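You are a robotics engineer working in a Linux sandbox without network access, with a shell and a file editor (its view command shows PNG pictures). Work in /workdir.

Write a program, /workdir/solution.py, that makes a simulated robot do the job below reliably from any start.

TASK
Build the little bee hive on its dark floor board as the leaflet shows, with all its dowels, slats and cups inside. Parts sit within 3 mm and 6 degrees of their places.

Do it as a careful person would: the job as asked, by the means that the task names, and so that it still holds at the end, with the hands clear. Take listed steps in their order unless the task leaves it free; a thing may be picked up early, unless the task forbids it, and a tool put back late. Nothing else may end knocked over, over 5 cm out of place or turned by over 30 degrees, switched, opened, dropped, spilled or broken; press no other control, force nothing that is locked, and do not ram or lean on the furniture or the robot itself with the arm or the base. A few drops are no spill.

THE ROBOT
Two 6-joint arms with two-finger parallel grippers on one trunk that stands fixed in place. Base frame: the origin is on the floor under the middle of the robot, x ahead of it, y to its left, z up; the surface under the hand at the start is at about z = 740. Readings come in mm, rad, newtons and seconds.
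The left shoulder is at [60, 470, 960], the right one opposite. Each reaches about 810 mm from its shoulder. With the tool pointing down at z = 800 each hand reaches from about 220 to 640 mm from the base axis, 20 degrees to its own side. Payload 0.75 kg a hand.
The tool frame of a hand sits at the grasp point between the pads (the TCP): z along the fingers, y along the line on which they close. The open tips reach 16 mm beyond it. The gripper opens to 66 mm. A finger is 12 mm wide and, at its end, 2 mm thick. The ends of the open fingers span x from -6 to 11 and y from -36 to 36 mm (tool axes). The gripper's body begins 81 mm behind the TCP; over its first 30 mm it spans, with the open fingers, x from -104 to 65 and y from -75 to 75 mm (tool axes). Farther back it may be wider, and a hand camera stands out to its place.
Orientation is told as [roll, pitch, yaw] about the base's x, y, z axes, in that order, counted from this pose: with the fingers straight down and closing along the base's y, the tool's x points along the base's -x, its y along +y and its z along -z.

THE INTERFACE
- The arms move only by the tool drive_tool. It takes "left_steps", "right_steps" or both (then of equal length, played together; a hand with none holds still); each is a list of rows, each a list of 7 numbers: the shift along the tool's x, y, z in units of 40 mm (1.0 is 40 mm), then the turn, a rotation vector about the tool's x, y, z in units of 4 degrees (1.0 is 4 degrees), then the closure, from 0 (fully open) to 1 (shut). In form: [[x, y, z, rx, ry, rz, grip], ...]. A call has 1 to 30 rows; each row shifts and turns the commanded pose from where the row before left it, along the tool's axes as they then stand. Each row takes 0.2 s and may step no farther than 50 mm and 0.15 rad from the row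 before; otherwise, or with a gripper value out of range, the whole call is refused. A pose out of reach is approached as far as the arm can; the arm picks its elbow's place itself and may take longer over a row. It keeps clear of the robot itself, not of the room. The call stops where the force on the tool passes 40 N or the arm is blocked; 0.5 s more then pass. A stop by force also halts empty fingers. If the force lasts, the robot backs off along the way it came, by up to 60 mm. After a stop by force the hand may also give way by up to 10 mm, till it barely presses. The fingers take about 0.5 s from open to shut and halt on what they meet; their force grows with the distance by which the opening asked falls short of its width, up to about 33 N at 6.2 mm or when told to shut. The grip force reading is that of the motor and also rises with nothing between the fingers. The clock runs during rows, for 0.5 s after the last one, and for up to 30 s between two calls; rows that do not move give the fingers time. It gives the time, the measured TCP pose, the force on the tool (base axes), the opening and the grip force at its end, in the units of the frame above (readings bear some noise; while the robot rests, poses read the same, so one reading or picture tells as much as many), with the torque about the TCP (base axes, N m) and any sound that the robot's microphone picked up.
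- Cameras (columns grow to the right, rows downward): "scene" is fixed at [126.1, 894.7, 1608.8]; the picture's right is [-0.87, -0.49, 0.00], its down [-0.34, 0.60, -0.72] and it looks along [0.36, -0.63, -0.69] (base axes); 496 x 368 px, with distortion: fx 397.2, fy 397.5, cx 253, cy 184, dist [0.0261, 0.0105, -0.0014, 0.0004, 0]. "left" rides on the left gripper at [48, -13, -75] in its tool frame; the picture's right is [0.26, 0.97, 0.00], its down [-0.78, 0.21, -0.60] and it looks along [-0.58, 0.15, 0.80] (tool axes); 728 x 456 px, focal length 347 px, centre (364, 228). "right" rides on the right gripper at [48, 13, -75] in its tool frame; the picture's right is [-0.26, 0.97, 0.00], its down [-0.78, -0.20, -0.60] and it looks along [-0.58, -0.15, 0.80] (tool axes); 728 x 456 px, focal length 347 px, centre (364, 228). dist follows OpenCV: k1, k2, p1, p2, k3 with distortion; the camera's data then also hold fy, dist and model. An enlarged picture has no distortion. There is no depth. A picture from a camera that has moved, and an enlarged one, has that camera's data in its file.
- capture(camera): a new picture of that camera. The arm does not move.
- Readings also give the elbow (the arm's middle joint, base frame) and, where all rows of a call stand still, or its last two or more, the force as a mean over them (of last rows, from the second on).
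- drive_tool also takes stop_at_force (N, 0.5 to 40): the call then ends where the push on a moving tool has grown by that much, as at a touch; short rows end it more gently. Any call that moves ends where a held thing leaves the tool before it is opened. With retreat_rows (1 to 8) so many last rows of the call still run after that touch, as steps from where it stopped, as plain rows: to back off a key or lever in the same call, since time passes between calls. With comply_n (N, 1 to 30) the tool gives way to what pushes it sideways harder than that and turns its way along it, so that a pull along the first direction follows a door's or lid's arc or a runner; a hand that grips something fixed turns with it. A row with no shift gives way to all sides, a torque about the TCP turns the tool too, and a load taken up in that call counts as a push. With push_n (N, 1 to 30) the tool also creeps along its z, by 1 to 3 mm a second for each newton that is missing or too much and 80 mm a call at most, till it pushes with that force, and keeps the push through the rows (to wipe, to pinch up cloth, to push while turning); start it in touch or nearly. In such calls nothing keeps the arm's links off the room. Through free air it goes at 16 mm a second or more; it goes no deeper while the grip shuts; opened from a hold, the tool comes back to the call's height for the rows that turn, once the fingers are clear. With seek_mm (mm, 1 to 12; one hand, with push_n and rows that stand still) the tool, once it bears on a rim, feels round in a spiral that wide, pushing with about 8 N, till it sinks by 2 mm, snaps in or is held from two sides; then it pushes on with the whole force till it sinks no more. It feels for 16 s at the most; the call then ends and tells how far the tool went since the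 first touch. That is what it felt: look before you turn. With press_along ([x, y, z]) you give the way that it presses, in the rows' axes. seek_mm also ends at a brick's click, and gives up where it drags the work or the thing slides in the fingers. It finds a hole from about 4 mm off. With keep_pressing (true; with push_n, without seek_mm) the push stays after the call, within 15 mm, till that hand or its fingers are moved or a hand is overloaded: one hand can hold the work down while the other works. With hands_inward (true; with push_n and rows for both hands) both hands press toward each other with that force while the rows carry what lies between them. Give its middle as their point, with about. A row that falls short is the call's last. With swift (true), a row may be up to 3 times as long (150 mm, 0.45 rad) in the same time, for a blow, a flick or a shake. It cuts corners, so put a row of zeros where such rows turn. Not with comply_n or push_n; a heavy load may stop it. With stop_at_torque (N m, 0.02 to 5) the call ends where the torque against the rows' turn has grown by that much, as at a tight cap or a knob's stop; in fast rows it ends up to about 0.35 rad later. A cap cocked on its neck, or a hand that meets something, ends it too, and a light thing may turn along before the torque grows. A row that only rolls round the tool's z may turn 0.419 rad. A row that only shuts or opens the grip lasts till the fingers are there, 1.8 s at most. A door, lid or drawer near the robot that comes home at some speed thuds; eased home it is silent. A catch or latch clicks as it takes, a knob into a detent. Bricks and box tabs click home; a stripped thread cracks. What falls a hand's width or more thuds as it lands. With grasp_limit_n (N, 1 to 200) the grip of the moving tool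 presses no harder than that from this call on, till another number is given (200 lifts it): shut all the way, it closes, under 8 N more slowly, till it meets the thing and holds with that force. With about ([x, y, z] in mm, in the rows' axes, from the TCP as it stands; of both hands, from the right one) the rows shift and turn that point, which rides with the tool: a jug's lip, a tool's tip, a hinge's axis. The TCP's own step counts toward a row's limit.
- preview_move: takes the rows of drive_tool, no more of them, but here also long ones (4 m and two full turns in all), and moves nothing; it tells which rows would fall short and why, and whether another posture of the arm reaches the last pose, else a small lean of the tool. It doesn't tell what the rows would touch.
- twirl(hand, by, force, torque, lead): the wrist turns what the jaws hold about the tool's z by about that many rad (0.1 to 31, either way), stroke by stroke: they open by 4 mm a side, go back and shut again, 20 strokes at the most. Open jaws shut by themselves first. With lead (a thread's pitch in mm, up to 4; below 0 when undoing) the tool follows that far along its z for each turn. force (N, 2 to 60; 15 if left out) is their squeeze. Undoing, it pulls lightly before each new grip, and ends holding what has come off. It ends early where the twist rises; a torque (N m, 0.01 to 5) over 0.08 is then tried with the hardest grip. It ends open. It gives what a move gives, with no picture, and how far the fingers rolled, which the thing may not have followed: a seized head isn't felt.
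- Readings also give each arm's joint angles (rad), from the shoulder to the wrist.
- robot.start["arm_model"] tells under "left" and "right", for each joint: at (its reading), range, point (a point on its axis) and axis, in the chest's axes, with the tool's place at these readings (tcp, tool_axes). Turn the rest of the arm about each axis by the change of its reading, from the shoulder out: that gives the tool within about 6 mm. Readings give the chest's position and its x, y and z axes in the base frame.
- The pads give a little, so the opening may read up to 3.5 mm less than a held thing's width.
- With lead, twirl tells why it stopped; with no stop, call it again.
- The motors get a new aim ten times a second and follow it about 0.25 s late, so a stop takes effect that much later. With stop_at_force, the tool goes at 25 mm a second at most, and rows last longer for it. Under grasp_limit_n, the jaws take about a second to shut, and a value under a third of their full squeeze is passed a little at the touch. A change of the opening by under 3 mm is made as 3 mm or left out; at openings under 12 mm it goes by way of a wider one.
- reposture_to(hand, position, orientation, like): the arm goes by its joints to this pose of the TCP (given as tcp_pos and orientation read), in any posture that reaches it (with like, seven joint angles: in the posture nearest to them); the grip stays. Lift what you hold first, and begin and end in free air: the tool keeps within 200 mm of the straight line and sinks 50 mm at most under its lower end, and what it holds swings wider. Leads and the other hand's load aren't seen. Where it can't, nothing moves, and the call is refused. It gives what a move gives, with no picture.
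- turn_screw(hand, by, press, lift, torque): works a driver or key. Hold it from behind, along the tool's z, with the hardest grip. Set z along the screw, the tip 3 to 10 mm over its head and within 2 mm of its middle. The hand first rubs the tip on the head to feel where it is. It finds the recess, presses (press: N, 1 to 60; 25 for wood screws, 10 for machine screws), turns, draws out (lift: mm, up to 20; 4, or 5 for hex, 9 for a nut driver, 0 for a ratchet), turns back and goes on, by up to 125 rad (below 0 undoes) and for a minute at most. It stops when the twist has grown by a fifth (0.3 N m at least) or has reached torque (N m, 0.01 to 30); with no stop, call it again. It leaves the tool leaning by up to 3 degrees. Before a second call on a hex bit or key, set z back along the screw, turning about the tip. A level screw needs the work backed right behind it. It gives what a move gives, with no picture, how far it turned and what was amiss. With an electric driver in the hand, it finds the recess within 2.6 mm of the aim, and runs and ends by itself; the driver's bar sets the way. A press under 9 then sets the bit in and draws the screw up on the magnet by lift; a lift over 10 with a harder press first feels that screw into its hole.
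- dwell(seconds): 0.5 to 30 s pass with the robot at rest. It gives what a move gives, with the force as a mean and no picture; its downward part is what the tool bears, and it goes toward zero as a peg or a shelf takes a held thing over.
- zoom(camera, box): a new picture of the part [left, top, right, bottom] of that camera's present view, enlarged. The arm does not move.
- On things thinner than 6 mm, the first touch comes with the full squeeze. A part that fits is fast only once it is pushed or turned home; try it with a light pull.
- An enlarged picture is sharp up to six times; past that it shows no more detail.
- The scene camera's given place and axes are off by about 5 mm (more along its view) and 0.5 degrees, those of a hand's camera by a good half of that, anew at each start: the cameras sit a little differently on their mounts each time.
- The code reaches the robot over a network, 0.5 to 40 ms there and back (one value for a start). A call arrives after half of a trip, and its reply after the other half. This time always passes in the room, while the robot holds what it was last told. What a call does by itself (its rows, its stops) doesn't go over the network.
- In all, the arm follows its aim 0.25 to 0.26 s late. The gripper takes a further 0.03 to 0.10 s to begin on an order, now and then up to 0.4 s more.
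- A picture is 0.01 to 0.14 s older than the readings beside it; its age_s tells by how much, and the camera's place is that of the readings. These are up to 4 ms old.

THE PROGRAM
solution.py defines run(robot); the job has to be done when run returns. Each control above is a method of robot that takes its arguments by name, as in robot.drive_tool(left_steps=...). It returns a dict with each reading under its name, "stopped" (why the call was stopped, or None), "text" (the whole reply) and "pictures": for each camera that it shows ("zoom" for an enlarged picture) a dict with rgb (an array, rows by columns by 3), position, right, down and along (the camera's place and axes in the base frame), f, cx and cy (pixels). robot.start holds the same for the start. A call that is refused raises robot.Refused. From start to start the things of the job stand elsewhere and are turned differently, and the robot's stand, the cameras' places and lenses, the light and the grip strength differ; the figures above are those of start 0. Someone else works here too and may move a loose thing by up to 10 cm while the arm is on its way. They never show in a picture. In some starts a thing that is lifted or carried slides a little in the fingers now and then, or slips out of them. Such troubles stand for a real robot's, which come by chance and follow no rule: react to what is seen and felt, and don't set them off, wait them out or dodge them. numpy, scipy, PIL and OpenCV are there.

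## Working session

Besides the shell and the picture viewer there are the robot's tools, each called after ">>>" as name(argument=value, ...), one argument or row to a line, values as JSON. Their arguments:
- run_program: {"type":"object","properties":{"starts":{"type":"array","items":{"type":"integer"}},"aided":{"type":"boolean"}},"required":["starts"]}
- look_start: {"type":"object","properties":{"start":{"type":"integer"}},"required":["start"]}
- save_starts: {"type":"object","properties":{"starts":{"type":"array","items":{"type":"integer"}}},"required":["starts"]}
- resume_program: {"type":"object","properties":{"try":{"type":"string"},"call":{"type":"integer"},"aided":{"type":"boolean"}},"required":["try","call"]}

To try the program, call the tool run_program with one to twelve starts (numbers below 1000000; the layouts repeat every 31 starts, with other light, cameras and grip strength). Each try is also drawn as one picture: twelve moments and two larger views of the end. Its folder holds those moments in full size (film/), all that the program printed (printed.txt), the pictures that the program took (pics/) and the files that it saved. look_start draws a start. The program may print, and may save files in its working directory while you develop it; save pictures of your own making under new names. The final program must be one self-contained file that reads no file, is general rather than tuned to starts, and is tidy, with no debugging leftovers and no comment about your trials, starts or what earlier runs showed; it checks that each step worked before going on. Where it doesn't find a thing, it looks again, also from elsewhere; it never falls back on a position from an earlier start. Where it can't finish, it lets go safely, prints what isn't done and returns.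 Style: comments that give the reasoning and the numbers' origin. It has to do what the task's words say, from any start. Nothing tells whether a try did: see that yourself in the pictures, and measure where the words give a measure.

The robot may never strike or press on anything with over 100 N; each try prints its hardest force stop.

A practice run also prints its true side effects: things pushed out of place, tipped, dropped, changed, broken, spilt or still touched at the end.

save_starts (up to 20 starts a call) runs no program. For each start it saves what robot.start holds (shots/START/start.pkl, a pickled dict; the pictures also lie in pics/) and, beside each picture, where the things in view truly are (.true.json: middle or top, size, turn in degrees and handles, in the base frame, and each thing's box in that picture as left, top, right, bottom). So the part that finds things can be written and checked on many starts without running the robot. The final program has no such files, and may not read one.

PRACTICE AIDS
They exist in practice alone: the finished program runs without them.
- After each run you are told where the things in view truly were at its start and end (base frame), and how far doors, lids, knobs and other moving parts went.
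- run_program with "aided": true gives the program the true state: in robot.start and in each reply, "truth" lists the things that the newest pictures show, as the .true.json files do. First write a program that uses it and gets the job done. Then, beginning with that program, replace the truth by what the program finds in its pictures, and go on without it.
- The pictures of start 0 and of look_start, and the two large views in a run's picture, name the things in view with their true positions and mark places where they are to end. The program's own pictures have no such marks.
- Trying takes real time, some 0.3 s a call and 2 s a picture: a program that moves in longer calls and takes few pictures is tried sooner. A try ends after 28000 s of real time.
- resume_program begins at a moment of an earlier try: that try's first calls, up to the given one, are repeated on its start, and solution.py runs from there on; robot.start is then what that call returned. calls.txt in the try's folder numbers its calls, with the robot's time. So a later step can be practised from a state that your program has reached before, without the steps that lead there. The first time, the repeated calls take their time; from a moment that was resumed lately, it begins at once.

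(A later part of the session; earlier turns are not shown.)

```bash
cd /workdir && cat src/f_arm.py
```

```text
# ---------------------------------------------------------------------------------------------
# The arms.  Link lengths and joint ranges are those of robot.start["arm_model"].
# ---------------------------------------------------------------------------------------------

UPPER_ARM, FOREARM, HAND = np.array([59.55, 0, 300]), 300.0, 199.7
DOWN = np.diag([-1.0, 1.0, -1.0])       # the tool's axes with the fingers straight down
# Only one posture is used: elbow up and short of stretched (0.2), wrist bent down.
LOWEST = np.array([-2.2, -1.2, 0.36, -2.6, 0.25, -2.9])
HIGHEST = np.array([2.2, 1.215, 2.6, 2.6, 2.1, 2.9])
STOPS = np.array([[-3.05, -1.81, 0.2, -3.05, -1.83, -3.05], [3.05, 1.218, 3.1, 3.05, 2.19, 3.05]])


def shoulder(hand):
    return shift(60, -470 * SIDE[hand], 960)


def chain(hand, q):
    """The tool's pose on the shoulder, and each joint's axis and a point on it."""
    s, q = SIDE[hand], np.transpose(q)
    upper = rot(2, s * q[0]) @ rot(1, q[1])
    fore = upper @ rot(1, q[2])
    bent = fore @ rot(2, s * q[3]) @ rot(1, q[4])
    elbow = upper @ UPPER_ARM
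    wrist = elbow + FOREARM * fore[..., 2]
    axes = [s * UP + 0 * elbow, upper[..., 1], fore[..., 1], s * fore[..., 2], bent[..., 1], s * bent[..., 2]]
    points = [0 * elbow, 0 * elbow, elbow, wrist, wrist, wrist]
    return pose(bent @ rot(2, s * q[5]), wrist + HAND * bent[..., 2]), np.array(axes), np.array(points)


def joint_jacobian(hand, q):
    """The tool's shift and turn, in base axes, for a turn of each joint."""
    T, axes, points = chain(hand, q)
    return np.c_[np.cross(axes, T[:3, 3] - points), axes].T


def solve(hand, T):
    """The joint angles for tool poses on the shoulder; out of reach, the elbow is stretched."""
    s, upper, kink = SIDE[hand], norm(UPPER_ARM), np.arctan2(UPPER_ARM[0], UPPER_ARM[2])
    w = T[..., :3, 3] - HAND * T[..., :3, 2]
    waist = np.arctan2(w[..., 1], w[..., 0])
    bend = np.arccos(np.clip(((w * w).sum(-1) - upper ** 2 - FOREARM ** 2) / (2 * upper * FOREARM), -1, 0.997))
    lift = np.arctan2(norm(w[..., :2], axis=-1), w[..., 2]) - kink - np.arctan2(
        FOREARM * np.sin(bend), upper + FOREARM * np.cos(bend))
    M = np.swapaxes(rot(2, waist) @ rot(1, lift + bend + kink), -1, -2) @ T[..., :3, :3]
    return np.stack([s * waist, lift, bend + kink, s * np.arctan2(M[..., 1, 2], M[..., 0, 2]),
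                     np.arccos(np.clip(M[..., 2, 2], -1, 1)), s * np.arctan2(M[..., 2, 1], -M[..., 2, 0])], -1)


def slack(q):
    """How far, in rad, the joints are from the nearest end of the range in use."""
    return np.minimum(q - LOWEST, HIGHEST - q).min(-1)


def pointing(heading, tilt):
    """The tool's axes with the fingers tilted from straight down toward the heading."""
    return rot(2, heading) @ rot(1, -np.asarray(tilt)) @ DOWN


class Links(Frame):
    """The arm from the shoulder to the tool.  Its local is the joints' offsets from their readings."""

    def __init__(self, belief, base, hand):
        # Seen against the parts, the wrist's readings are off by some degrees, the others by under one.
        super().__init__(belief, base, np.zeros(6), rad([0.8, 0.5, 0.6, 3, 3.5, 3.5]))
        self.hand, self.q = hand, None

    def stepped(self, step):
        return self.local if step is None else self.local + step[self.index]

    def on_parent(self, step):
        return chain(self.hand, self.q + self.stepped(step))[0]

    def own_jacobian(self):
        _, axes, points = chain(self.hand, self.q + self.local)
        return adjoint(self.parent.T) @ np.c_[np.cross(points, axes), axes].T


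# The gripper in its tool frame, measured in pictures of it; a finger's y counts from its face.
TIP_X, TIP_Z = 2.9, 16.0                # the middle of a fingertip's edge, which is 9.5 mm long
FINGER = [np.array([(-1.9, 0.2, 16), (7.6, 0.2, 16), (7.6, 2.9, 16), (-1.9, 2.9, 16), (18.5, 4, -36),
                    (18.5, 24, -36), (-20.5, 5, -36), (-20.5, 24, -36)]),
          np.array([(x, y, z) for x, z in ((18, -36), (26, -42), (29.5, -50), (27, -58), (20, -75),
                                           (-20, -36), (-28, -54), (-24, -75)) for y in (4.5, 26)])]
BODY = [np.array(list(itertools.product(*sides)), float) for sides in (
    ((-32, 32), (-76, 76), (-108, -70)),        # the rail
    ((25, 68), (-28, 28), (-92, -66)),          # the camera
    ((-106, -25), (-28, 28), (-145, -95)),      # the housing opposite it
    ((-34, 34), (-34, 34), (-240, -100)))]      # the wrist
FULL_GAP = 66.0


def fingers(gap):
    return [(piece + [0, gap / 2, 0]) * [1, k, 1] for k in (-1, 1) for piece in FINGER]


def finger_edges(gap):
    s = Shape()
    for k in (-1, 1):
        y = gap / 2 + 0.2
        s.line((-1.9, k * y, 16), (7.6, k * y, 16))
        s.line((-1.9, k * y, 16), (-19.7, k * (y + 4.9), -34))
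        s.line((7.6, k * (y + 2.9), 16), (13.9, k * (y + 15.2), -14))
    return s


class Lag:
    """By how much an arm's joints fall behind their aims, learnt as it moves (a Kalman filter).

    The unknowns, six of each: how far the commanded pose is from the one kept count of (a twist
    about the shoulder), the joints' softness (rad for each N m), their friction (rad), and a rest
    that holds only near one posture.  The first values were fitted to readings of this kind of arm.
    """

    REST = rad([0.08, 0.1, 0.1, 0.05, 0.05, 0.05])
    SCATTER = spread(0.8, 0.11)         # every row that moves is aimed amiss by about this much
    DRIFT = spread(0.08, 0.008)         # and this much of it stays

    def __init__(self, hand):
        self.hand = hand
        self.x = rad([*[0] * 6, 0, 0.16, 0.15, 1, 0.8, 1, 0.27, 0.25, 0.33, 0.12, 0.07, 0.24, *[0] * 6])
        self.P = np.diag(rad([*[0] * 6, 0, 0.015, 0.025, 0.12, 0.15, 0, 0.07, 0.05, 0.08, 0.04, 0.04, 0.06,
                              *np.degrees(self.REST)]) ** 2)

    def forget_rest(self, keep):
        self.x[18:] *= keep
        self.P[18:] *= keep
        self.P[:, 18:] *= keep
        self.P[18:, 18:] += np.diag(self.REST ** 2 * (1 - keep ** 2))

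    def stray(self, aim, sigma):
        """Allows that the commanded pose has strayed from aim by about sigma."""
        L = adjoint(pose(p=aim[:3, 3])) * sigma
        self.P[:6, :6] += L @ L.T

    def terms(self, q, way, loads=()):
        """The lag for each unknown.  way is 1, -1 or 0 (at rest) for each joint; a load is a mass
        in kg and its place in the tool frame."""
        T, axes, points = chain(self.hand, q)
        masses = [(1, 0.8, 0.68 * points[2]), (2, 0.73, 0.38 * points[2] + 0.62 * points[3])]
        masses += [(5, kg, apply(T, at)) for kg, at in [(0.77, (-8, 0, -135)), *loads]]
        torque = sum((np.cross(at - points, -9.81e-3 * kg * UP) * axes).sum(1) * (np.arange(6) <= last)
                     for last, kg, at in masses)
        friction = 1 + np.abs(torque) * [0, 0.26, 0.09, 0.5, 0.7, 0]        # it grows with the load
        offset = np.linalg.solve(joint_jacobian(self.hand, q), adjoint(pose(p=-T[:3, 3])))
        return np.c_[offset, np.diag(torque), np.diag(-way * friction), np.eye(6)]

    def learn(self, aim, q, terms, miss, doubt):
        """Takes in by how much the joints missed q, and gives the commanded pose as it then seems.
        A miss far out of the usual, as when the hand has met something, counts only if it repeats."""
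        J = joint_jacobian(self.hand, q)
        scatter = np.linalg.solve(J, np.diag(self.SCATTER))
        S = terms @ self.P @ terms.T + scatter @ scatter.T + np.diag(doubt ** 2)
        surprise = max(1, miss @ np.linalg.solve(S, miss) / 20)
        gain = self.P @ terms.T @ inv(S) / surprise ** 2
        self.x, self.P = self.x + gain @ miss, self.P - gain @ terms @ self.P
        if surprise > 2:
            self.stray(aim, 0.3 * np.abs(J @ miss))
        aim, self.x[:6] = twist(self.x[:6]) @ aim, 0
        return aim


class Arm:
    """Moves one arm, in terms of where its tool truly is.

    The motors are aimed past the wanted angles by what the joints will lag: the sag under the
    arm's weight, and the friction against the way each joint turns.
    """

    WANDER = spread(0.45, 0.13)         # what the offsets of base and joints leave unexplained

    def __init__(self, robot, belief, hand):
        self.robot, self.belief, self.hand, s = robot, belief, hand, SIDE[hand]
        self.base = Frame(belief, None, shoulder(hand), spread([12, 4, 1.5], [0.3, 0.3, 0]))
        self.links = Links(belief, self.base, hand)
        self.tool = Frame(belief, self.links, np.eye(4), self.WANDER)
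        mount = pose(rot(2, rad(90 + 14.85 * s)) @ rot(0, rad(-36.65)), (48.3, 12.6 * s, -74.9))
        self.camera = Frame(belief, self.tool, mount, spread([2, 2, 5], 0.3))
        self.tips = Part(belief, "fingers", self.tool, np.eye(4), spread(0, 0))
        self.held, self.load, self.grip, self.lag, self.open_view = None, 0.0, 0.0, Lag(hand), None
        self.note(robot.start)
        self.restart(spread(1.5, 0.15))

    def restart(self, sigma):
        """Starts counting the commanded pose anew: the arm hangs under it by its sag."""
        self.wanted, self.way = self.q, np.zeros(6, int)
        self.aim = chain(self.hand, self.q - self.terms(self.q) @ self.lag.x)[0]
        self.lag.stray(self.aim, sigma)

    @property
    def aligned(self):
        """Whether pictures have told how far the wrist's readings are off."""
        return self.belief.P[self.links.index, self.links.index].diagonal().max() < rad(1) ** 2

    def note(self, reply):
        """Takes in the readings.  The joint angles come in coarse steps, so the pose refines them."""
        h = self.hand
        q = np.delete(reply[h + "_joint angles"], 2)
        read = pose(Rotation.from_euler("xyz", reply[h + "_orientation"]).as_matrix() @ DOWN, reply[h + "_tcp_pos"])
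        noise = spread(0.1, 0.05)
        J = joint_jacobian(h, q) / noise[:, None]
        miss = between(shoulder(h) @ chain(h, q)[0], read) / noise
        self.q = q + np.linalg.solve(J.T @ J + np.eye(6) / 0.001 ** 2, J.T @ miss)
        self.gap, self.force = reply[h + "_finger_gap"], np.array(reply[h + "_wrist_force"])
        self.suppose(self.q)

    def suppose(self, q):
        """Sets the frames to these readings.  What wanders is forgotten over about half a rad."""
        if self.links.q is not None:
            self.belief.fade(self.tool, np.exp(-2 * norm(q - self.links.q)), self.WANDER)
        self.links.q = q

    def joints_for(self, T):
        """The readings at which the tool truly is at T."""
        return solve(self.hand, inv(self.base.T) @ T @ inv(self.tool.local)) - self.links.local

    def tool_at(self, q):
        return self.base.T @ chain(self.hand, q + self.links.local)[0] @ self.tool.local

    def terms(self, q, push=0.0):
        loads = [(self.load - push / 9.81, apply(self.held.local, (0, 0, 20)))] if self.held else []
        return self.lag.terms(q, self.way, loads)

    def drive(self, aims):
        """Sends the motors through these joint angles, one to a row (0.2 s)."""
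        rows = []
        for q in np.clip(aims, *STOPS):
            step = between(self.aim, chain(self.hand, q)[0])
            pieces = int(max(norm(step[:3]) / 48, norm(step[3:]) / 0.145)) + 1      # a row's limits
            for _ in range(pieces):
                before, self.aim = self.aim, moved(self.aim, step / pieces)
                rows.append([*map(float, untwist(inv(before) @ self.aim) / spread(40, 4)), self.grip])
        self.lag.stray(self.aim, Lag.DRIFT * np.sqrt(len(rows)))
        for k in range(0, len(rows), 30):
            self.send(rows[k:k + 30])

    def send(self, rows, **options):
        reply = self.robot.drive_tool(**{self.hand + "_steps": rows}, **options)
        self.note(reply)
        if reply["stopped"] or "out of reach" in reply["text"]:       # either one changes the commanded pose
            self.restart(spread(6, 0.7))
            raise Trouble("the %s arm was stopped: %s" % (self.hand, reply["stopped"] or "out of reach"))

    def follow(self, path, push=0.0, onward=False):
        """Moves through these readings, one to a row, while the held part presses down with push.
        With onward it carries on from where the last move was to end, not from where it did, and so
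        leaves joints alone that needn't turn."""
        self.lag.forget_rest(np.exp(-2 * norm(path[-1] - self.wanted)))
        last, aims = self.wanted if onward else self.q, []
        for q in path:
            turning = np.abs(q - last) > rad(0.1)
            self.way = np.where(turning, np.sign(q - last), self.way).astype(int)
            last = np.where(turning, q, last)
            aims.append(q - self.terms(q, push) @ self.lag.x)
        self.wanted = path[-1]
        self.drive(aims)
        move_note(self, path, aims, push, onward)

    def fly(self, path, onward=False):
        """Moves through free air, and learns from where it ends.  A joint that hardly turned may have
        stuck anywhere within its friction, and one that ended fast hasn't settled."""
        steps = np.diff([self.q, *path], axis=0)
        self.follow(path, onward=onward)
        idle = steps[-3:].sum(0) * self.way < rad(0.7)
        doubt = rad(0.06) + idle * rad([0.2, 0.5, 0.4, 0.15, 0.1, 0.25]) + 0.04 * np.abs(steps[-1])
        self.aim = self.lag.learn(self.aim, self.wanted, self.terms(self.wanted), self.q - self.wanted, doubt)

    def rows_between(self, a, b, pace):
        """Readings on a straight line from a to b, about pace mm of the hand's way apart, eased."""
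        step = joint_jacobian(self.hand, (a + b) / 2) @ (b - a)
        count = int(max(norm(step[:3]), 300 * norm(step[3:]), 200 * np.abs(b - a).max()) / pace) + 1
        s = np.linspace(0, 1, count + 1 + (count > 2))[1:]
        return a + (0.5 * s + 0.25 - 0.25 * np.cos(np.pi * s))[:, None] * (b - a)

    def line(self, start, end, pace):
        """Readings that take the tool on a straight line between two poses, about pace mm apart."""
        step = between(start, end)
        count = int(max(norm(step[:3]), 150 * norm(step[3:])) / pace) + 1
        path = self.joints_for(np.array([moved(start, step * k / count) for k in range(1, count + 1)]))
        if slack(path).min() < -0.17 or np.abs(path[0] - self.q).max() > 1:
            note("reach", self.q, path)
            raise Trouble("the %s arm can't reach there" % self.hand)
        return path

    def go(self, T, pace=15):
        self.fly(self.line(self.tool.T, T, pace))

    def approach(self, T):
        """Comes to T from a little above, to about a mm.  Small steps
        stick, so every joint turns by a degree or more, the way it will turn on going farther down;
        the others' ways are picked so that the hand comes in as steeply as it can."""
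        q = self.joints_for(T)
        down = q - self.joints_for(shift(z=12) @ T)
        ways = np.array(list(itertools.product((-1, 1), repeat=6)))
        ways = ways[((ways * down > 0) | (np.abs(down) < rad(0.3))).all(1)]
        steps = ways * np.maximum(np.abs(down), rad([0.8, 0.8, 0.8, 1.3, 1.3, 1.3]))
        motion = steps @ joint_jacobian(self.hand, q)[:3].T
        step = steps[np.argmin(norm(motion[:, :2], axis=1) + 0.5 * motion[:, 2] - 0.3 * ways @ self.way)]
        self.fly(q - np.array([1, 1, 0.6, 0.25, 0])[:, None] * step)

    def polar(self, inward, radius, z, tilt):
        """A tool pose by its angle from straight ahead (degrees, toward the other arm) and its tilt."""
        heading = rad(inward) * SIDE[self.hand]
        return pose(pointing(heading, rad(tilt)), apply(shoulder(self.hand) @ turn(2, heading), (radius, 0, z - 960)))

    def ask_gap(self, gap):
        self.grip = float(np.clip(1 - gap / FULL_GAP, 0, 1))

    def set_grip(self, gap, **options):
        self.ask_gap(gap)
        self.send([[0] * 6 + [self.grip]], **options)

    def picture(self, masked=True):
        """A view from the hand's camera.  It is up to 0.14 s old, so the arm first comes to rest."""
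        time.sleep(0.3)
        view = View(self.robot.capture(camera=self.hand)["pictures"][self.hand], self)
        for piece in fingers(self.gap) if masked else ():
            view.paint_robot(apply(inv(self.camera.local), piece), view.f / 110)
        if masked and self.gap > FULL_GAP - 2:
            self.open_view = view       # tells what the open fingers hide
        return view

    def find_mount(self):
        """The camera sits some mm off its told place; its own view of the fingers tells how."""
        for gap in (FULL_GAP, 30, 12, FULL_GAP):
            self.set_grip(gap)
            self.tips.shape = finger_edges(self.gap)
            fit = Fit(self.picture(masked=False), [self.tips])
            if fit.quality()[0] > 0.6:
                fit.accept()
```

```bash
cd /workdir && cat src/h_plan.py
```

```text
# ---------------------------------------------------------------------------------------------
# Planning: which hand takes a part how, where it sets it down on the way, and the arm's route
# ---------------------------------------------------------------------------------------------

def filled(corners, pitch):
    """Points about pitch apart throughout the convex hull of the corners, the corners among them."""
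    s = np.linspace(0, 1, 25)[:, None, None, None]
    points = np.vstack([corners, (s * corners + (1 - s) * corners[:, None]).reshape(-1, 3)])
    return np.vstack([corners, points[np.unique(np.round(points / pitch), axis=0, return_index=True)[1]]])


def shell(corners, pitch):
    """Points on the faces of a block."""
    points = grid(*np.c_[corners.min(0), corners.max(0)].ravel(), pitch)
    return points[((points == corners.min(0)) | (points == corners.max(0))).any(1)]


FINGER_CLOUD = np.vstack([filled(FINGER[0], 6), filled(FINGER[1], 16)])
BODY_CLOUD = np.vstack([shell(corners, 20) for corners in BODY])


def finger_cloud(gap):
    return np.vstack([(FINGER_CLOUD + [0, gap / 2, 0]) * [1, k, 1] for k in (-1, 1)])


def hand_cloud(arm):
    """Points all over the hand and under what it holds, in the tool frame."""
    held = [apply(arm.held.local, arm.held.shape.cloud)] if arm.held else []
    return np.vstack([finger_cloud(arm.gap), BODY_CLOUD, *held])


TILTS = rad([-20, -10, 0, 10, 20, 28, 35, 41, 46, 50, 54])


class Handling:
    """How a kind of part is taken.

    The fingers close level, across a width, at one of the places (x, y and the heading of the
    tool's tilt), and their lowest corner stays at the height low; the pads bear on the part inset
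    mm from their tips.  The part looks the same in so many turns about its upright axis.
    """

    def __init__(self, kind, width, places, low, inset, turns, kg=0.0, squeeze=200):
        self.width, self.opening, self.kg, self.squeeze = width, width + 14, kg, squeeze
        self.turns, self.fingers = turn(2, np.arange(turns) * 2 * np.pi / turns), finger_cloud(self.opening)
        x, y, heading, cost, tilt = np.array([(*place, tilt) for place in places for tilt in TILTS]).T
        R = pointing(heading, tilt)
        G = pose(R, np.c_[x, y, 0 * x] - R @ [TIP_X, 0, TIP_Z - inset])
        G[:, 2, 3] += low - apply(G, FINGER[0])[..., 2].min(1)
        alone = Relief([piece + [500, 0, TABLE] for piece in SHAPES[kind].pieces])
        fits = alone.headroom(shift(500, 0, TABLE) @ G, BODY_CLOUD, 4) > 4
        # Tilted a little, the camera gets the best look under the fingers.
        self.grasps, self.costs = G[fits], (cost + ((tilt - 0.25) / 0.6) ** 2)[fits]


def walls(at, quarters, costs=(0, 0, 0, 0), nearer=(0, 22)):
    """Places on walls this far from the middle, counted from the one at the back.  A place nearer
    to the hand than the wall's middle gains reach, but the weight then twists the pads."""
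    return [(at * np.cos(a) - d * np.cos(heading), at * np.sin(a) - d * np.sin(heading), heading, costs[k] + d / 6)
            for k in quarters for a in [k * np.pi / 2] for heading in (a - np.pi / 2, a + np.pi / 2) for d in nearer]


MIDDLE, AROUND = [(0, 0, 0, 0)], 24
HANDLING = {kind: Handling(kind, *how) for kind, how in dict(
    nest=(20, walls(70, range(4), (1, 0, 1, 0)), NEST_H - 24, 14, 1, 0.3),      # notched walls hold less well
    brood=(20, walls(70, range(4)), BROOD_H - 24, 14, 1, 0.25),
    honey=(20, walls(70, range(4)), HONEY_H - 24, 14, 1, 0.3),
    lid=(17, walls(50, (0,)), LID_TOP + 2.5, 8, 2, 0.26),
    plate=(5, walls(0, (0,), nearer=(0,)), 41, 4, 1),
    slat=(12, [(x, 0, 0, abs(x) / 40) for x in (0, -20, -35)], 2.5, 4, 2),
    dowel=(10, MIDDLE, 18, 5, AROUND),
    cup=(28, MIDDLE, 12, 6, AROUND, 0, 12),
    bung=(24, MIDDLE, 17, 5, AROUND)).items()}
RELAY_COST = 4.0


def awkwardness(arm, how, T, relief, lift):
    """For tool poses, how near they come to the arm's limits and to things; inf if too near."""
    near = norm(T[:, :3, 3] - HAND * T[:, :3, 2] - arm.base.T[:3, 3], axis=1) < 610
    room = np.full(len(T), -1.0)
    room[near] = np.minimum(*(slack(arm.joints_for(shift(z=z) @ T[near])) for z in (0, lift)))
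    cost = np.where(room > 0.02, 3 * np.maximum(1 - room / 0.35, 0) ** 2, np.inf)
    for cloud, margin, least, penalty in ((how.fingers, 2, 0.5, np.inf), (BODY_CLOUD, 10, 5, np.inf),
                                          (how.fingers, 7, 0.5, 1.5), (BODY_CLOUD, 20, 18, 1.5)):
        left = np.flatnonzero(np.isfinite(cost))
        cost[left[relief.headroom(T[left], cloud, margin) < least]] += penalty
    return cost


class Stances:
    """What each hold (a hand and a grasp) costs with the part at each of some poses, at the best
    of the turns that look the same."""

    def __init__(self, arms, how, poses, relief, lift=30, holds=True):
        self.poses = poses[:, None] @ how.turns
        costs = np.full((*self.poses.shape[:2], len(arms), len(how.grasps)), np.inf)
        for k, tried in enumerate(np.broadcast_to(holds, costs[0, 0].size).reshape(len(arms), -1)):
            T = self.poses[:, :, None] @ how.grasps[tried]
            cost = awkwardness(arms[k], how, T.reshape(-1, 4, 4), relief, lift)
            costs[:, :, k, tried] = cost.reshape(T.shape[:3]) + how.costs[tried]
        costs = costs.reshape(*self.poses.shape[:2], -1)
        self.turn, self.cost = costs.argmin(1), costs.min(1)

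    def pose(self, place, hold):
        return self.poses[place, self.turn[place, hold]]


class Leg:
    """One pick and place: the hand, the tool's pose on the part, and the part's pose at the end."""

    def __init__(self, arm, grasp, end, final, cost):
        self.arm, self.grasp, self.end, self.final, self.cost = arm, grasp, end, final, cost


def free_spots(bench, part, relief):
    """Poses at which the part would stand free on the table, and a cost for those with little room."""
    how, corners = HANDLING[part.kind], np.vstack(part.shape.pieces)
    size = np.ptp(corners[:, :2], axis=0).min()
    spots = grid(200, 750, -650, 750, TABLE, TABLE, 12 if size > 100 else 24)
    spots = spots[(spots[:, :2] @ bench.area[:, :2].T + bench.area[:, 2]).max(1) < -35]
    spots = spots[relief.height(spots, int(size / 2) + 8) == TABLE]
    yaws = yaw_of(bench.all("floor")[0].T) + np.arange(AROUND // len(how.turns)) * 2 * np.pi / AROUND
    T = (pose(p=spots)[:, None] @ turn(2, yaws)).reshape(-1, 4, 4)
    foot = grid(*np.c_[corners.min(0), corners.max(0)][:2].ravel(), 0, 0, 12)
    T = T[relief.headroom(T, foot, 10) >= 0]
    # Where few turns fit, a pose is rare and comes first; among the rest, chance thins them out.
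    _, spot, fits = np.unique(T[:, :2, 3], axis=0, return_inverse=True, return_counts=True)
    T = T[np.argsort(fits[spot.ravel()] * bench.rng.random(len(T)))]
    return T, np.where(relief.headroom(T, foot, 22) >= 0, 0, 1.5)


def plan_leg(bench, part, goal, lift, relays=2, chance=0):
    """The first leg of the cheapest way to bring the part to the goal, or None.  Chance adds up to so
    much to the cost of each hold, so that one that has failed isn't tried over and over."""
    arms, how, relief = list(bench.arms.values()), HANDLING[part.kind], bench.relief([part])
    start = Stances(arms, how, part.T[None], relief)
    start.cost += chance * bench.rng.random(start.cost.shape)
    end = Stances(arms, how, goal[None], relief, lift)
    to_go, via = end.cost[0], np.full(end.cost.shape[1], -1)
    for count in range(1, relays + 1):
        if (start.cost[0] + to_go).min() <= count * RELAY_COST + 3 * count - 2 + start.cost.min() + end.cost.min():
            break
        holds = np.isfinite(start.cost[0]) | np.isfinite(end.cost[0]) | (count > 1)
        spots, tight = (x[:300000 // len(how.turns) // holds.sum()] for x in free_spots(bench, part, relief))
        if len(spots):
            spots, to_go, via = Stances(arms, how, spots, relief, holds=holds), end.cost[0], 0 * via - 1
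            for _ in range(count):
                onward = spots.cost + (RELAY_COST + tight + (spots.cost + to_go).min(1))[:, None]
                via = np.where(onward.min(0) < to_go, onward.argmin(0), via)
                to_go = np.minimum(onward.min(0), to_go)
    hold = np.argmin(start.cost[0] + to_go)
    cost = start.cost[0, hold] + to_go[hold]
    if np.isfinite(cost):
        # The grasp is told on the part as it is known, so the end is turned back by as much.
        spin = inv(part.T) @ start.pose(0, hold)
        there = end.pose(0, hold) if via[hold] < 0 else spots.pose(via[hold], hold)
        return Leg(arms[hold // len(how.grasps)], spin @ how.grasps[hold % len(how.grasps)], there @ inv(spin),
                   via[hold] < 0, cost)


def route(arm, goal, relief):
    """Joint angles to pass on the way to the goal's: straight, or by way of poses farther up and in."""
    cloud = hand_cloud(arm)

    def retreats(q):
        T = arm.tool_at(q)
        out = (T[:3, 3] - arm.base.T[:3, 3]) * [1, 1, 0]
        moves = [up * UP - back * out / norm(out) for up in (30, 70, 120, 180, 250) for back in (0, 50, 120, 200)
                 if norm(out) - back > 230]
        found = arm.joints_for(pose(p=np.reshape(moves, (-1, 3))) @ T)
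        return [q, *found[(slack(found) > 0) & (np.abs(found - q).max(1) < 1.3)]]

    def length(a, b):
        return norm((b - a) * [450, 450, 300, 150, 150, 100])

    def risk(a, b):
        """Grows with the way that is spent within 25 mm of something, or so low that a box that has
        been moved could be met, or with the part leaning; it is inf if the way touches something."""
        T = arm.tool_at(np.linspace(a, b, int(length(a, b) / 12) + 2))
        if relief.headroom(T[1:-1], cloud, 5).min(initial=9) < 1:
            return np.inf
        lean = lean_of(T @ arm.held.local) - lean_of(T[[0, -1]] @ arm.held.local).max() if arm.held else 0
        low = TABLE + NEST_H + 10 - apply(T, cloud)[..., 2].min(1)
        return length(a, b) * np.mean(np.clip(25 - relief.headroom(T, cloud, 25), 0, 40) / 2 + np.clip(low, 0, 10) / 4
                                      + 8 * np.maximum(lean - 0.15, 0))

    firsts = [(length(arm.q, q) + risk(arm.q, q), q) for q in retreats(arm.q)]
    lasts = [(length(q, goal) + risk(q, goal), q) for q in retreats(goal)]
    best, way = np.inf, None
    for least, a, b in sorted(((c + d + length(a, b), a, b) for c, a in firsts for d, b in lasts), key=lambda w: w[0]):
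        if least < best and (cost := least + risk(a, b)) < best:
            best, way = cost, [a, b, goal]
    if way is None:
        raise Trouble("there is no free way for the %s arm" % arm.hand)
    return way


def vantages(arm, part, at, distance, relief, others):
    """Tool poses from which the open hand's camera looks at a point, with their costs: how many mm
    of doubt a picture would leave of the part's place, and a little for the arm's way."""
    out = at - arm.base.T[:3, 3]
    heading, tilt, side, row = np.array(list(itertools.product(
        np.arctan2(out[1], out[0]) + rad([-45, 0, 45]), rad(range(-25, 55, 15)), rad([-30, 0, 30]), (-0.45, -0.15)))).T
    R = rot(2, heading) @ rot(1, -tilt) @ rot(0, side) @ DOWN
    ahead = np.c_[0 * row, row, 1 + 0 * row] * (distance / np.hypot(1, row))[:, None]       # in the upper half
    T = pose(R, at - (R @ apply(arm.camera.local, ahead)[..., None])[..., 0])
    q = arm.joints_for(T)
    good = (slack(q) > 0.08) & (relief.headroom(T, np.vstack([finger_cloud(FULL_GAP), BODY_CLOUD]), 20) > 20)
    size = np.ptp(part.shape.points, axis=0).max() / 2

    def doubt(T):
        back = inv(T @ arm.camera.local)
        e = Edges(arm.open_view, part, {p: back @ p.T for p in [part, *others]}, 8)
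        J = e.slope(back @ part.T) / e.noise[:, None]
        return np.sqrt(inv(J.T @ J / 4 + np.diag(spread(3, 3) ** -2)).diagonal() @ [1, 1, 4, size ** 2, size ** 2, 0])

    return [(doubt(T) + 0.1 * norm(q - arm.q), arm, T) for T, q in zip(T[good], q[good])]
```

```bash
cd /workdir && cat src/i_skills.py
```

```text
# ---------------------------------------------------------------------------------------------
# Skills: look, travel, pick up and set down
# ---------------------------------------------------------------------------------------------

PARKED = (-50, 240, 1080, 0)


class Worker(Bench):
    working = None          # the arm whose turn it is

    def travel(self, arm, T):
        goal = arm.joints_for(T)
        if slack(goal) < -0.01:
            raise Trouble("the %s arm can't reach there" % arm.hand)
        path = [arm.q]
        for q in route(arm, goal, self.relief([arm.held])):
            if np.abs(q - path[-1]).max() > 1e-6:
                path += list(arm.rows_between(path[-1], q, 30 if arm.held else 42))
        arm.fly(path[1:] or path)
        note("travel", arm.hand, len(path), deg6(between(T, arm.tool.T)))

    def take_turn(self, arm):
        """Only one arm works at a time; the other waits beside the table."""
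        self.working = arm
        for other in self.arms.values():
            if other is not arm and norm(other.tool.T[:3, 3] - other.polar(*PARKED)[:3, 3]) > 80:
                self.travel(other, other.polar(*PARKED))

    def survey(self):
        views = {hand: [] for hand in SIDE}
        for arm in self.arms.values():
            self.travel(arm, arm.polar(-22, 240, 1070, -22))
            arm.find_mount()
        for hand, arm in self.arms.items():
            self.working = arm
            for k, inward in enumerate((58, 32, 5, -22)):
                for radius, tilt in ((240, -22), (370, -8), (505, 5))[::(-1) ** k]:
                    self.travel(arm, arm.polar(inward, radius + 30 * (k == 0), 1070, tilt + 8 * (k == 0)))
                    views[hand].append(arm.picture())
            self.travel(arm, arm.polar(*PARKED))
        for hand, arm in self.arms.items():
            for kind in ("nest", "brood", "honey", "lid")[::-SIDE[hand]]:
                if not arm.aligned and not self.all(kind):
                    self.hunt(kind, views[hand], 1)
                    self.align(views[hand])
        views = sum(views.values(), [])
        for kind, count in THINGS.items():
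            if count > len(self.all(kind)):
                self.hunt(kind, views, count - len(self.all(kind)))
            if kind == "floor":
                self.align(views)
        self.find_area(views)
        self.home = self.all("floor")[0].T[:3, 3]
        for arm in self.arms.values():
            arm.suppose(arm.q)
        for part in self.parts:
            self.belief.loosen(part, spread([0.7, 0.7, 0], [0, 0, 0.3]))

    def in_view(self, view):
        back, shown = inv(view.T), []
        for part in self.parts:
            uv, depth = view.project(apply(back @ part.T, part.shape.points[::7]))
            if (((uv > 0) & (uv < view.size)).all(1) & (depth > 20) & (depth < 450)).any():
                shown.append(part)
        return shown

    def match(self, view, skip=()):
        """Corrects the belief by a view.  Gives, for each part that should show, the share of its
        edges that were found and their number.  Parts that don't fit have no say."""
        shown = self.in_view(view)
        parts, seen = [p for p in shown if p.kind != "leaflet" and p not in skip], {}
        while parts:
            fit = Fit(view, parts, shown)
            seen.update({part: fit.quality(part) for part in parts})
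            good = [part for part in parts if seen[part][0] > 0.5 and seen[part][1] > 5]
            if all(seen[part][1] <= 5 for part in parts if part not in good):
                fit.accept()
                break
            parts = good
        picture_note(view, fit if parts else None, seen)
        return seen

    def look(self, arm, tag="", skip=()):
        """Takes a picture and matches it.  A part that plainly isn't there is noted as lost."""
        def hive_share(seen):
            shares, counts = np.array([(0.6, 10), *(seen[part] for part in seen if part.built)]).T
            return shares @ counts / counts.sum()

        view, floor = arm.picture(), self.all("floor")[0]
        state_note(self, view, tag)
        before = self.belief.save()
        seen = self.match(view, skip)
        if hive_share(seen) < 0.55:         # the hive may have been pushed along
            after = self.belief.save()
            self.belief.restore(before)
            self.belief.loosen(floor, spread([6, 6, 0], [0, 0, 2.5]))
            again = self.match(view, skip)
            if hive_share(again) > 0.62:
                seen = again
            else:
                self.belief.restore(after)
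        for part, (share, count) in seen.items():
            if part is not arm.held and not part.built and count > 25:
                part.lost = share < (0.55 if part.lost else 0.35)
        floor.lost = hive_share(seen) < 0.4 or floor.lost and hive_share(seen) < 0.65
        return view, seen

    def refit(self, view, part, sigma, about=None):
        """Allows that the part has moved by about sigma, and keeps that only if its edges bear it out."""
        before = self.belief.save()
        self.belief.loosen(part, sigma, about)
        fit = Fit(view, [part], self.in_view(view), 6000)
        share, count = fit.quality()
        note("  refit", part.kind, "%.0f/%d" % (100 * share, count))
        if share > 0.55 and count > 10:
            fit.accept()
            return share
        self.belief.restore(before)
        return 0

    def look_in_hand(self, arm, tag, give):
        """Looks at the held part, which may have given by so many mm, and at what lies round it."""
        part, pads = arm.held, arm.tool.T @ shift(z=8)
        self.belief.loosen(part, give * spread([1, 0.1, 1], [0.3, 2, 0.3]), pads)
        before = part.local
        view, seen = self.look(arm, tag)
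        if seen.get(part, (0,))[0] < 0.6 and not self.refit(view, part, spread([4, 0.3, 4], [1, 8, 1]), pads):
            raise Trouble("the %s isn't in the hand as it was taken" % part.kind)
        note("   slid", deg6(untwist(shift(z=-8) @ part.local @ inv(before) @ shift(z=8))))

    def rise(self, arm, clear=12):
        """Goes straight up till what the hand holds is clear of all that is near, or it could open."""
        cloud = np.vstack([hand_cloud(arm), *(finger_cloud(gap) for gap in (45, FULL_GAP) if not arm.held)])
        up = clear - self.relief([arm.held]).headroom(arm.tool.T[None], cloud, 5)[0]
        if up > 0:
            arm.go(shift(z=up) @ arm.tool.T, 10)

    def go_to_see(self, part, at, distance, seen_from=()):
        """Takes a hand to where it sees the point best, and not from where it has been seen.  The
        hand at work is liked better than the one that is parked."""
        relief = self.relief()
        others = [p for p in self.parts if p is not part and norm(p.T[:3, 3] - at) < 250]
        eyes = np.reshape([view.T[:3, 3] for view in seen_from] + [[0, 0, 0]], (-1, 3))
        for arms in ([self.working], self.arms.values()):
            options = [option for arm in arms for option in vantages(arm, part, at, distance, relief, others)]
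            if options:
                _, arm, T = min(options, key=lambda o: o[0] + 5 * np.exp(-(norm(eyes - o[2][:3, 3], axis=1).min() / 150) ** 2))
                self.take_turn(arm)
                self.rise(arm, 6)
                arm.set_grip(FULL_GAP)
                self.travel(arm, T)
                return arm
        raise Trouble("no hand can look at the %s" % part.kind)

    def search(self, part):
        """Finds a lost part anew.  The hive is known by its topmost big part."""
        group = [p for p in self.parts if p.built] if part.built else [part]
        sign = max(group, key=lambda p: (len(p.shape.points) > 800, p.T[2, 3]))
        former, views = sign.T, []
        for offset in [(0, 0, 0), (0, 0, 0), *ring(130, 0, 5)]:
            try:
                arm = self.go_to_see(sign, former[:3, 3] + offset, 330, views)
            except Trouble:
                continue
            views.append(self.look(arm, "search")[0])
            if not part.lost:
                return
            if len(views) > 1:
                levels = [former[2, 3]] if part.built else [TABLE, TABLE + REST_H][:1 + (part.kind == "slat")]
                known, before = self.parts, self.belief.save()
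                self.parts = [p for p in known if p not in group]
                found = [p.T for p in self.hunt(sign.kind, views, 1, [shift(z=z) for z in levels], former)]
                self.belief.restore(before)
                self.parts = known
                if found:
                    self.belief.put(part, None, found[0] @ inv(sign.T) @ part.T, spread([2, 2, 0.3], [0.2, 0.2, 1]))
                    part.lost = False
                    note("FOUND", part.kind, deg6(between(former, found[0])))
                    return
        if part.built or part.kind in HANDLING:
            raise Trouble("the %s can't be found" % part.kind)
        self.parts.remove(part)         # it is no part of the hive, and it isn't in the way where it stood

    def pick(self, part, leg):
        arm, how = leg.arm, HANDLING[part.kind]

        def tool(z=0):
            return shift(z=z) @ part.T @ leg.grasp

        self.take_turn(arm)
        arm.ask_gap(how.opening)
        clear = np.vstack(pieces_of([part]))[:, 2].max() + 6 - apply(tool(), FINGER[0])[:, 2].min()
        hovers = np.array([tool(clear + up) @ shift(z=-back) for up, back in ((15, 30), (30, 15), (30, 0), (15, 0), (0, 0))])
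        self.travel(arm, hovers[np.argmax(np.minimum(slack(arm.joints_for(hovers)), 0.02))])
        view, seen = self.look(arm, "hover")
        part.lost = seen.get(part, (0,))[0] < 0.55 and not self.refit(view, part, spread([4, 4, 0.3], [0.3, 0.3, 4]))
        if any(p.lost for p in self.parts):
            raise Trouble("something isn't where it was")
        arm.go(tool(clear + 12), 20)
        for attempt in range(4):
            for _ in range(3):
                arm.approach(tool(clear))
                off = between(tool(clear), arm.tool.T)
                note(" near", deg6(off))
                if norm(off[:2]) < 2.5:
                    break
            arm.fly(arm.line(tool(clear), tool(), 7), onward=True)
            if attempt == 0:
                self.look(arm, "down")
            off = between(tool(), arm.tool.T)
            note(" down", deg6(off), arm.force)
            if part.lost:
                raise Trouble("the %s isn't between the fingers" % part.kind)
            if norm(off[:2]) < 2.5 and abs(off[2]) < 2.2:
                break
            arm.go(tool(clear))
        else:
            raise Trouble("the fingers don't get down round the %s" % part.kind)
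        off = untwist(inv(arm.tool.T) @ tool())
        arm.set_grip(0, grasp_limit_n=how.squeeze)
        note(" gap", arm.gap, deg6(between(tool(), arm.tool.T)))
        if abs(arm.gap - how.width + 1) > 3:
            part.lost = True
            raise Trouble("the fingers missed the %s" % part.kind)
        self.belief.put(part, arm.tool, twist(off * [1, 0, 1, 0, 1, 0]) @ inv(leg.grasp), spread(0, 0))
        self.belief.loosen(part, spread([0.5, 0.3, 0.7], [0.6, 0.5, 0.6]), arm.tool.T @ shift(z=8))
        arm.held, arm.load = part, how.kg
        arm.go(shift(z=30) @ arm.tool.T, 10)
        self.look_in_hand(arm, "lifted", 0.8)

    def let_go(self, arm, parent):
        """Eases the arm where it stands, so that it doesn't spring when the fingers open."""
        part = arm.held
        self.belief.attach(part, parent)
        arm.held, arm.way = None, 0 * arm.way
        arm.follow([arm.q])
        arm.set_grip(HANDLING[part.kind].opening)
        self.rise(arm)

    def set_down(self, arm, end):
        """Stands the held part on the table."""
        part = arm.held

        def tool(z):
            return shift(z=z) @ end @ inv(part.local)

        self.travel(arm, tool(25))
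        self.look_in_hand(arm, "over", 0.4)
        arm.approach(tool(4))
        arm.follow(arm.line(tool(4), tool(0), 2), 3, onward=True)
        note(" set", deg6(between(end, part.T)), arm.force)
        self.let_go(arm, None)
        self.belief.put(part, None, upright(*part.T[:2, 3], TABLE, yaw_of(part.T)), spread([1.5, 1.5, 0.2], [0.1, 0.1, 1]))
```

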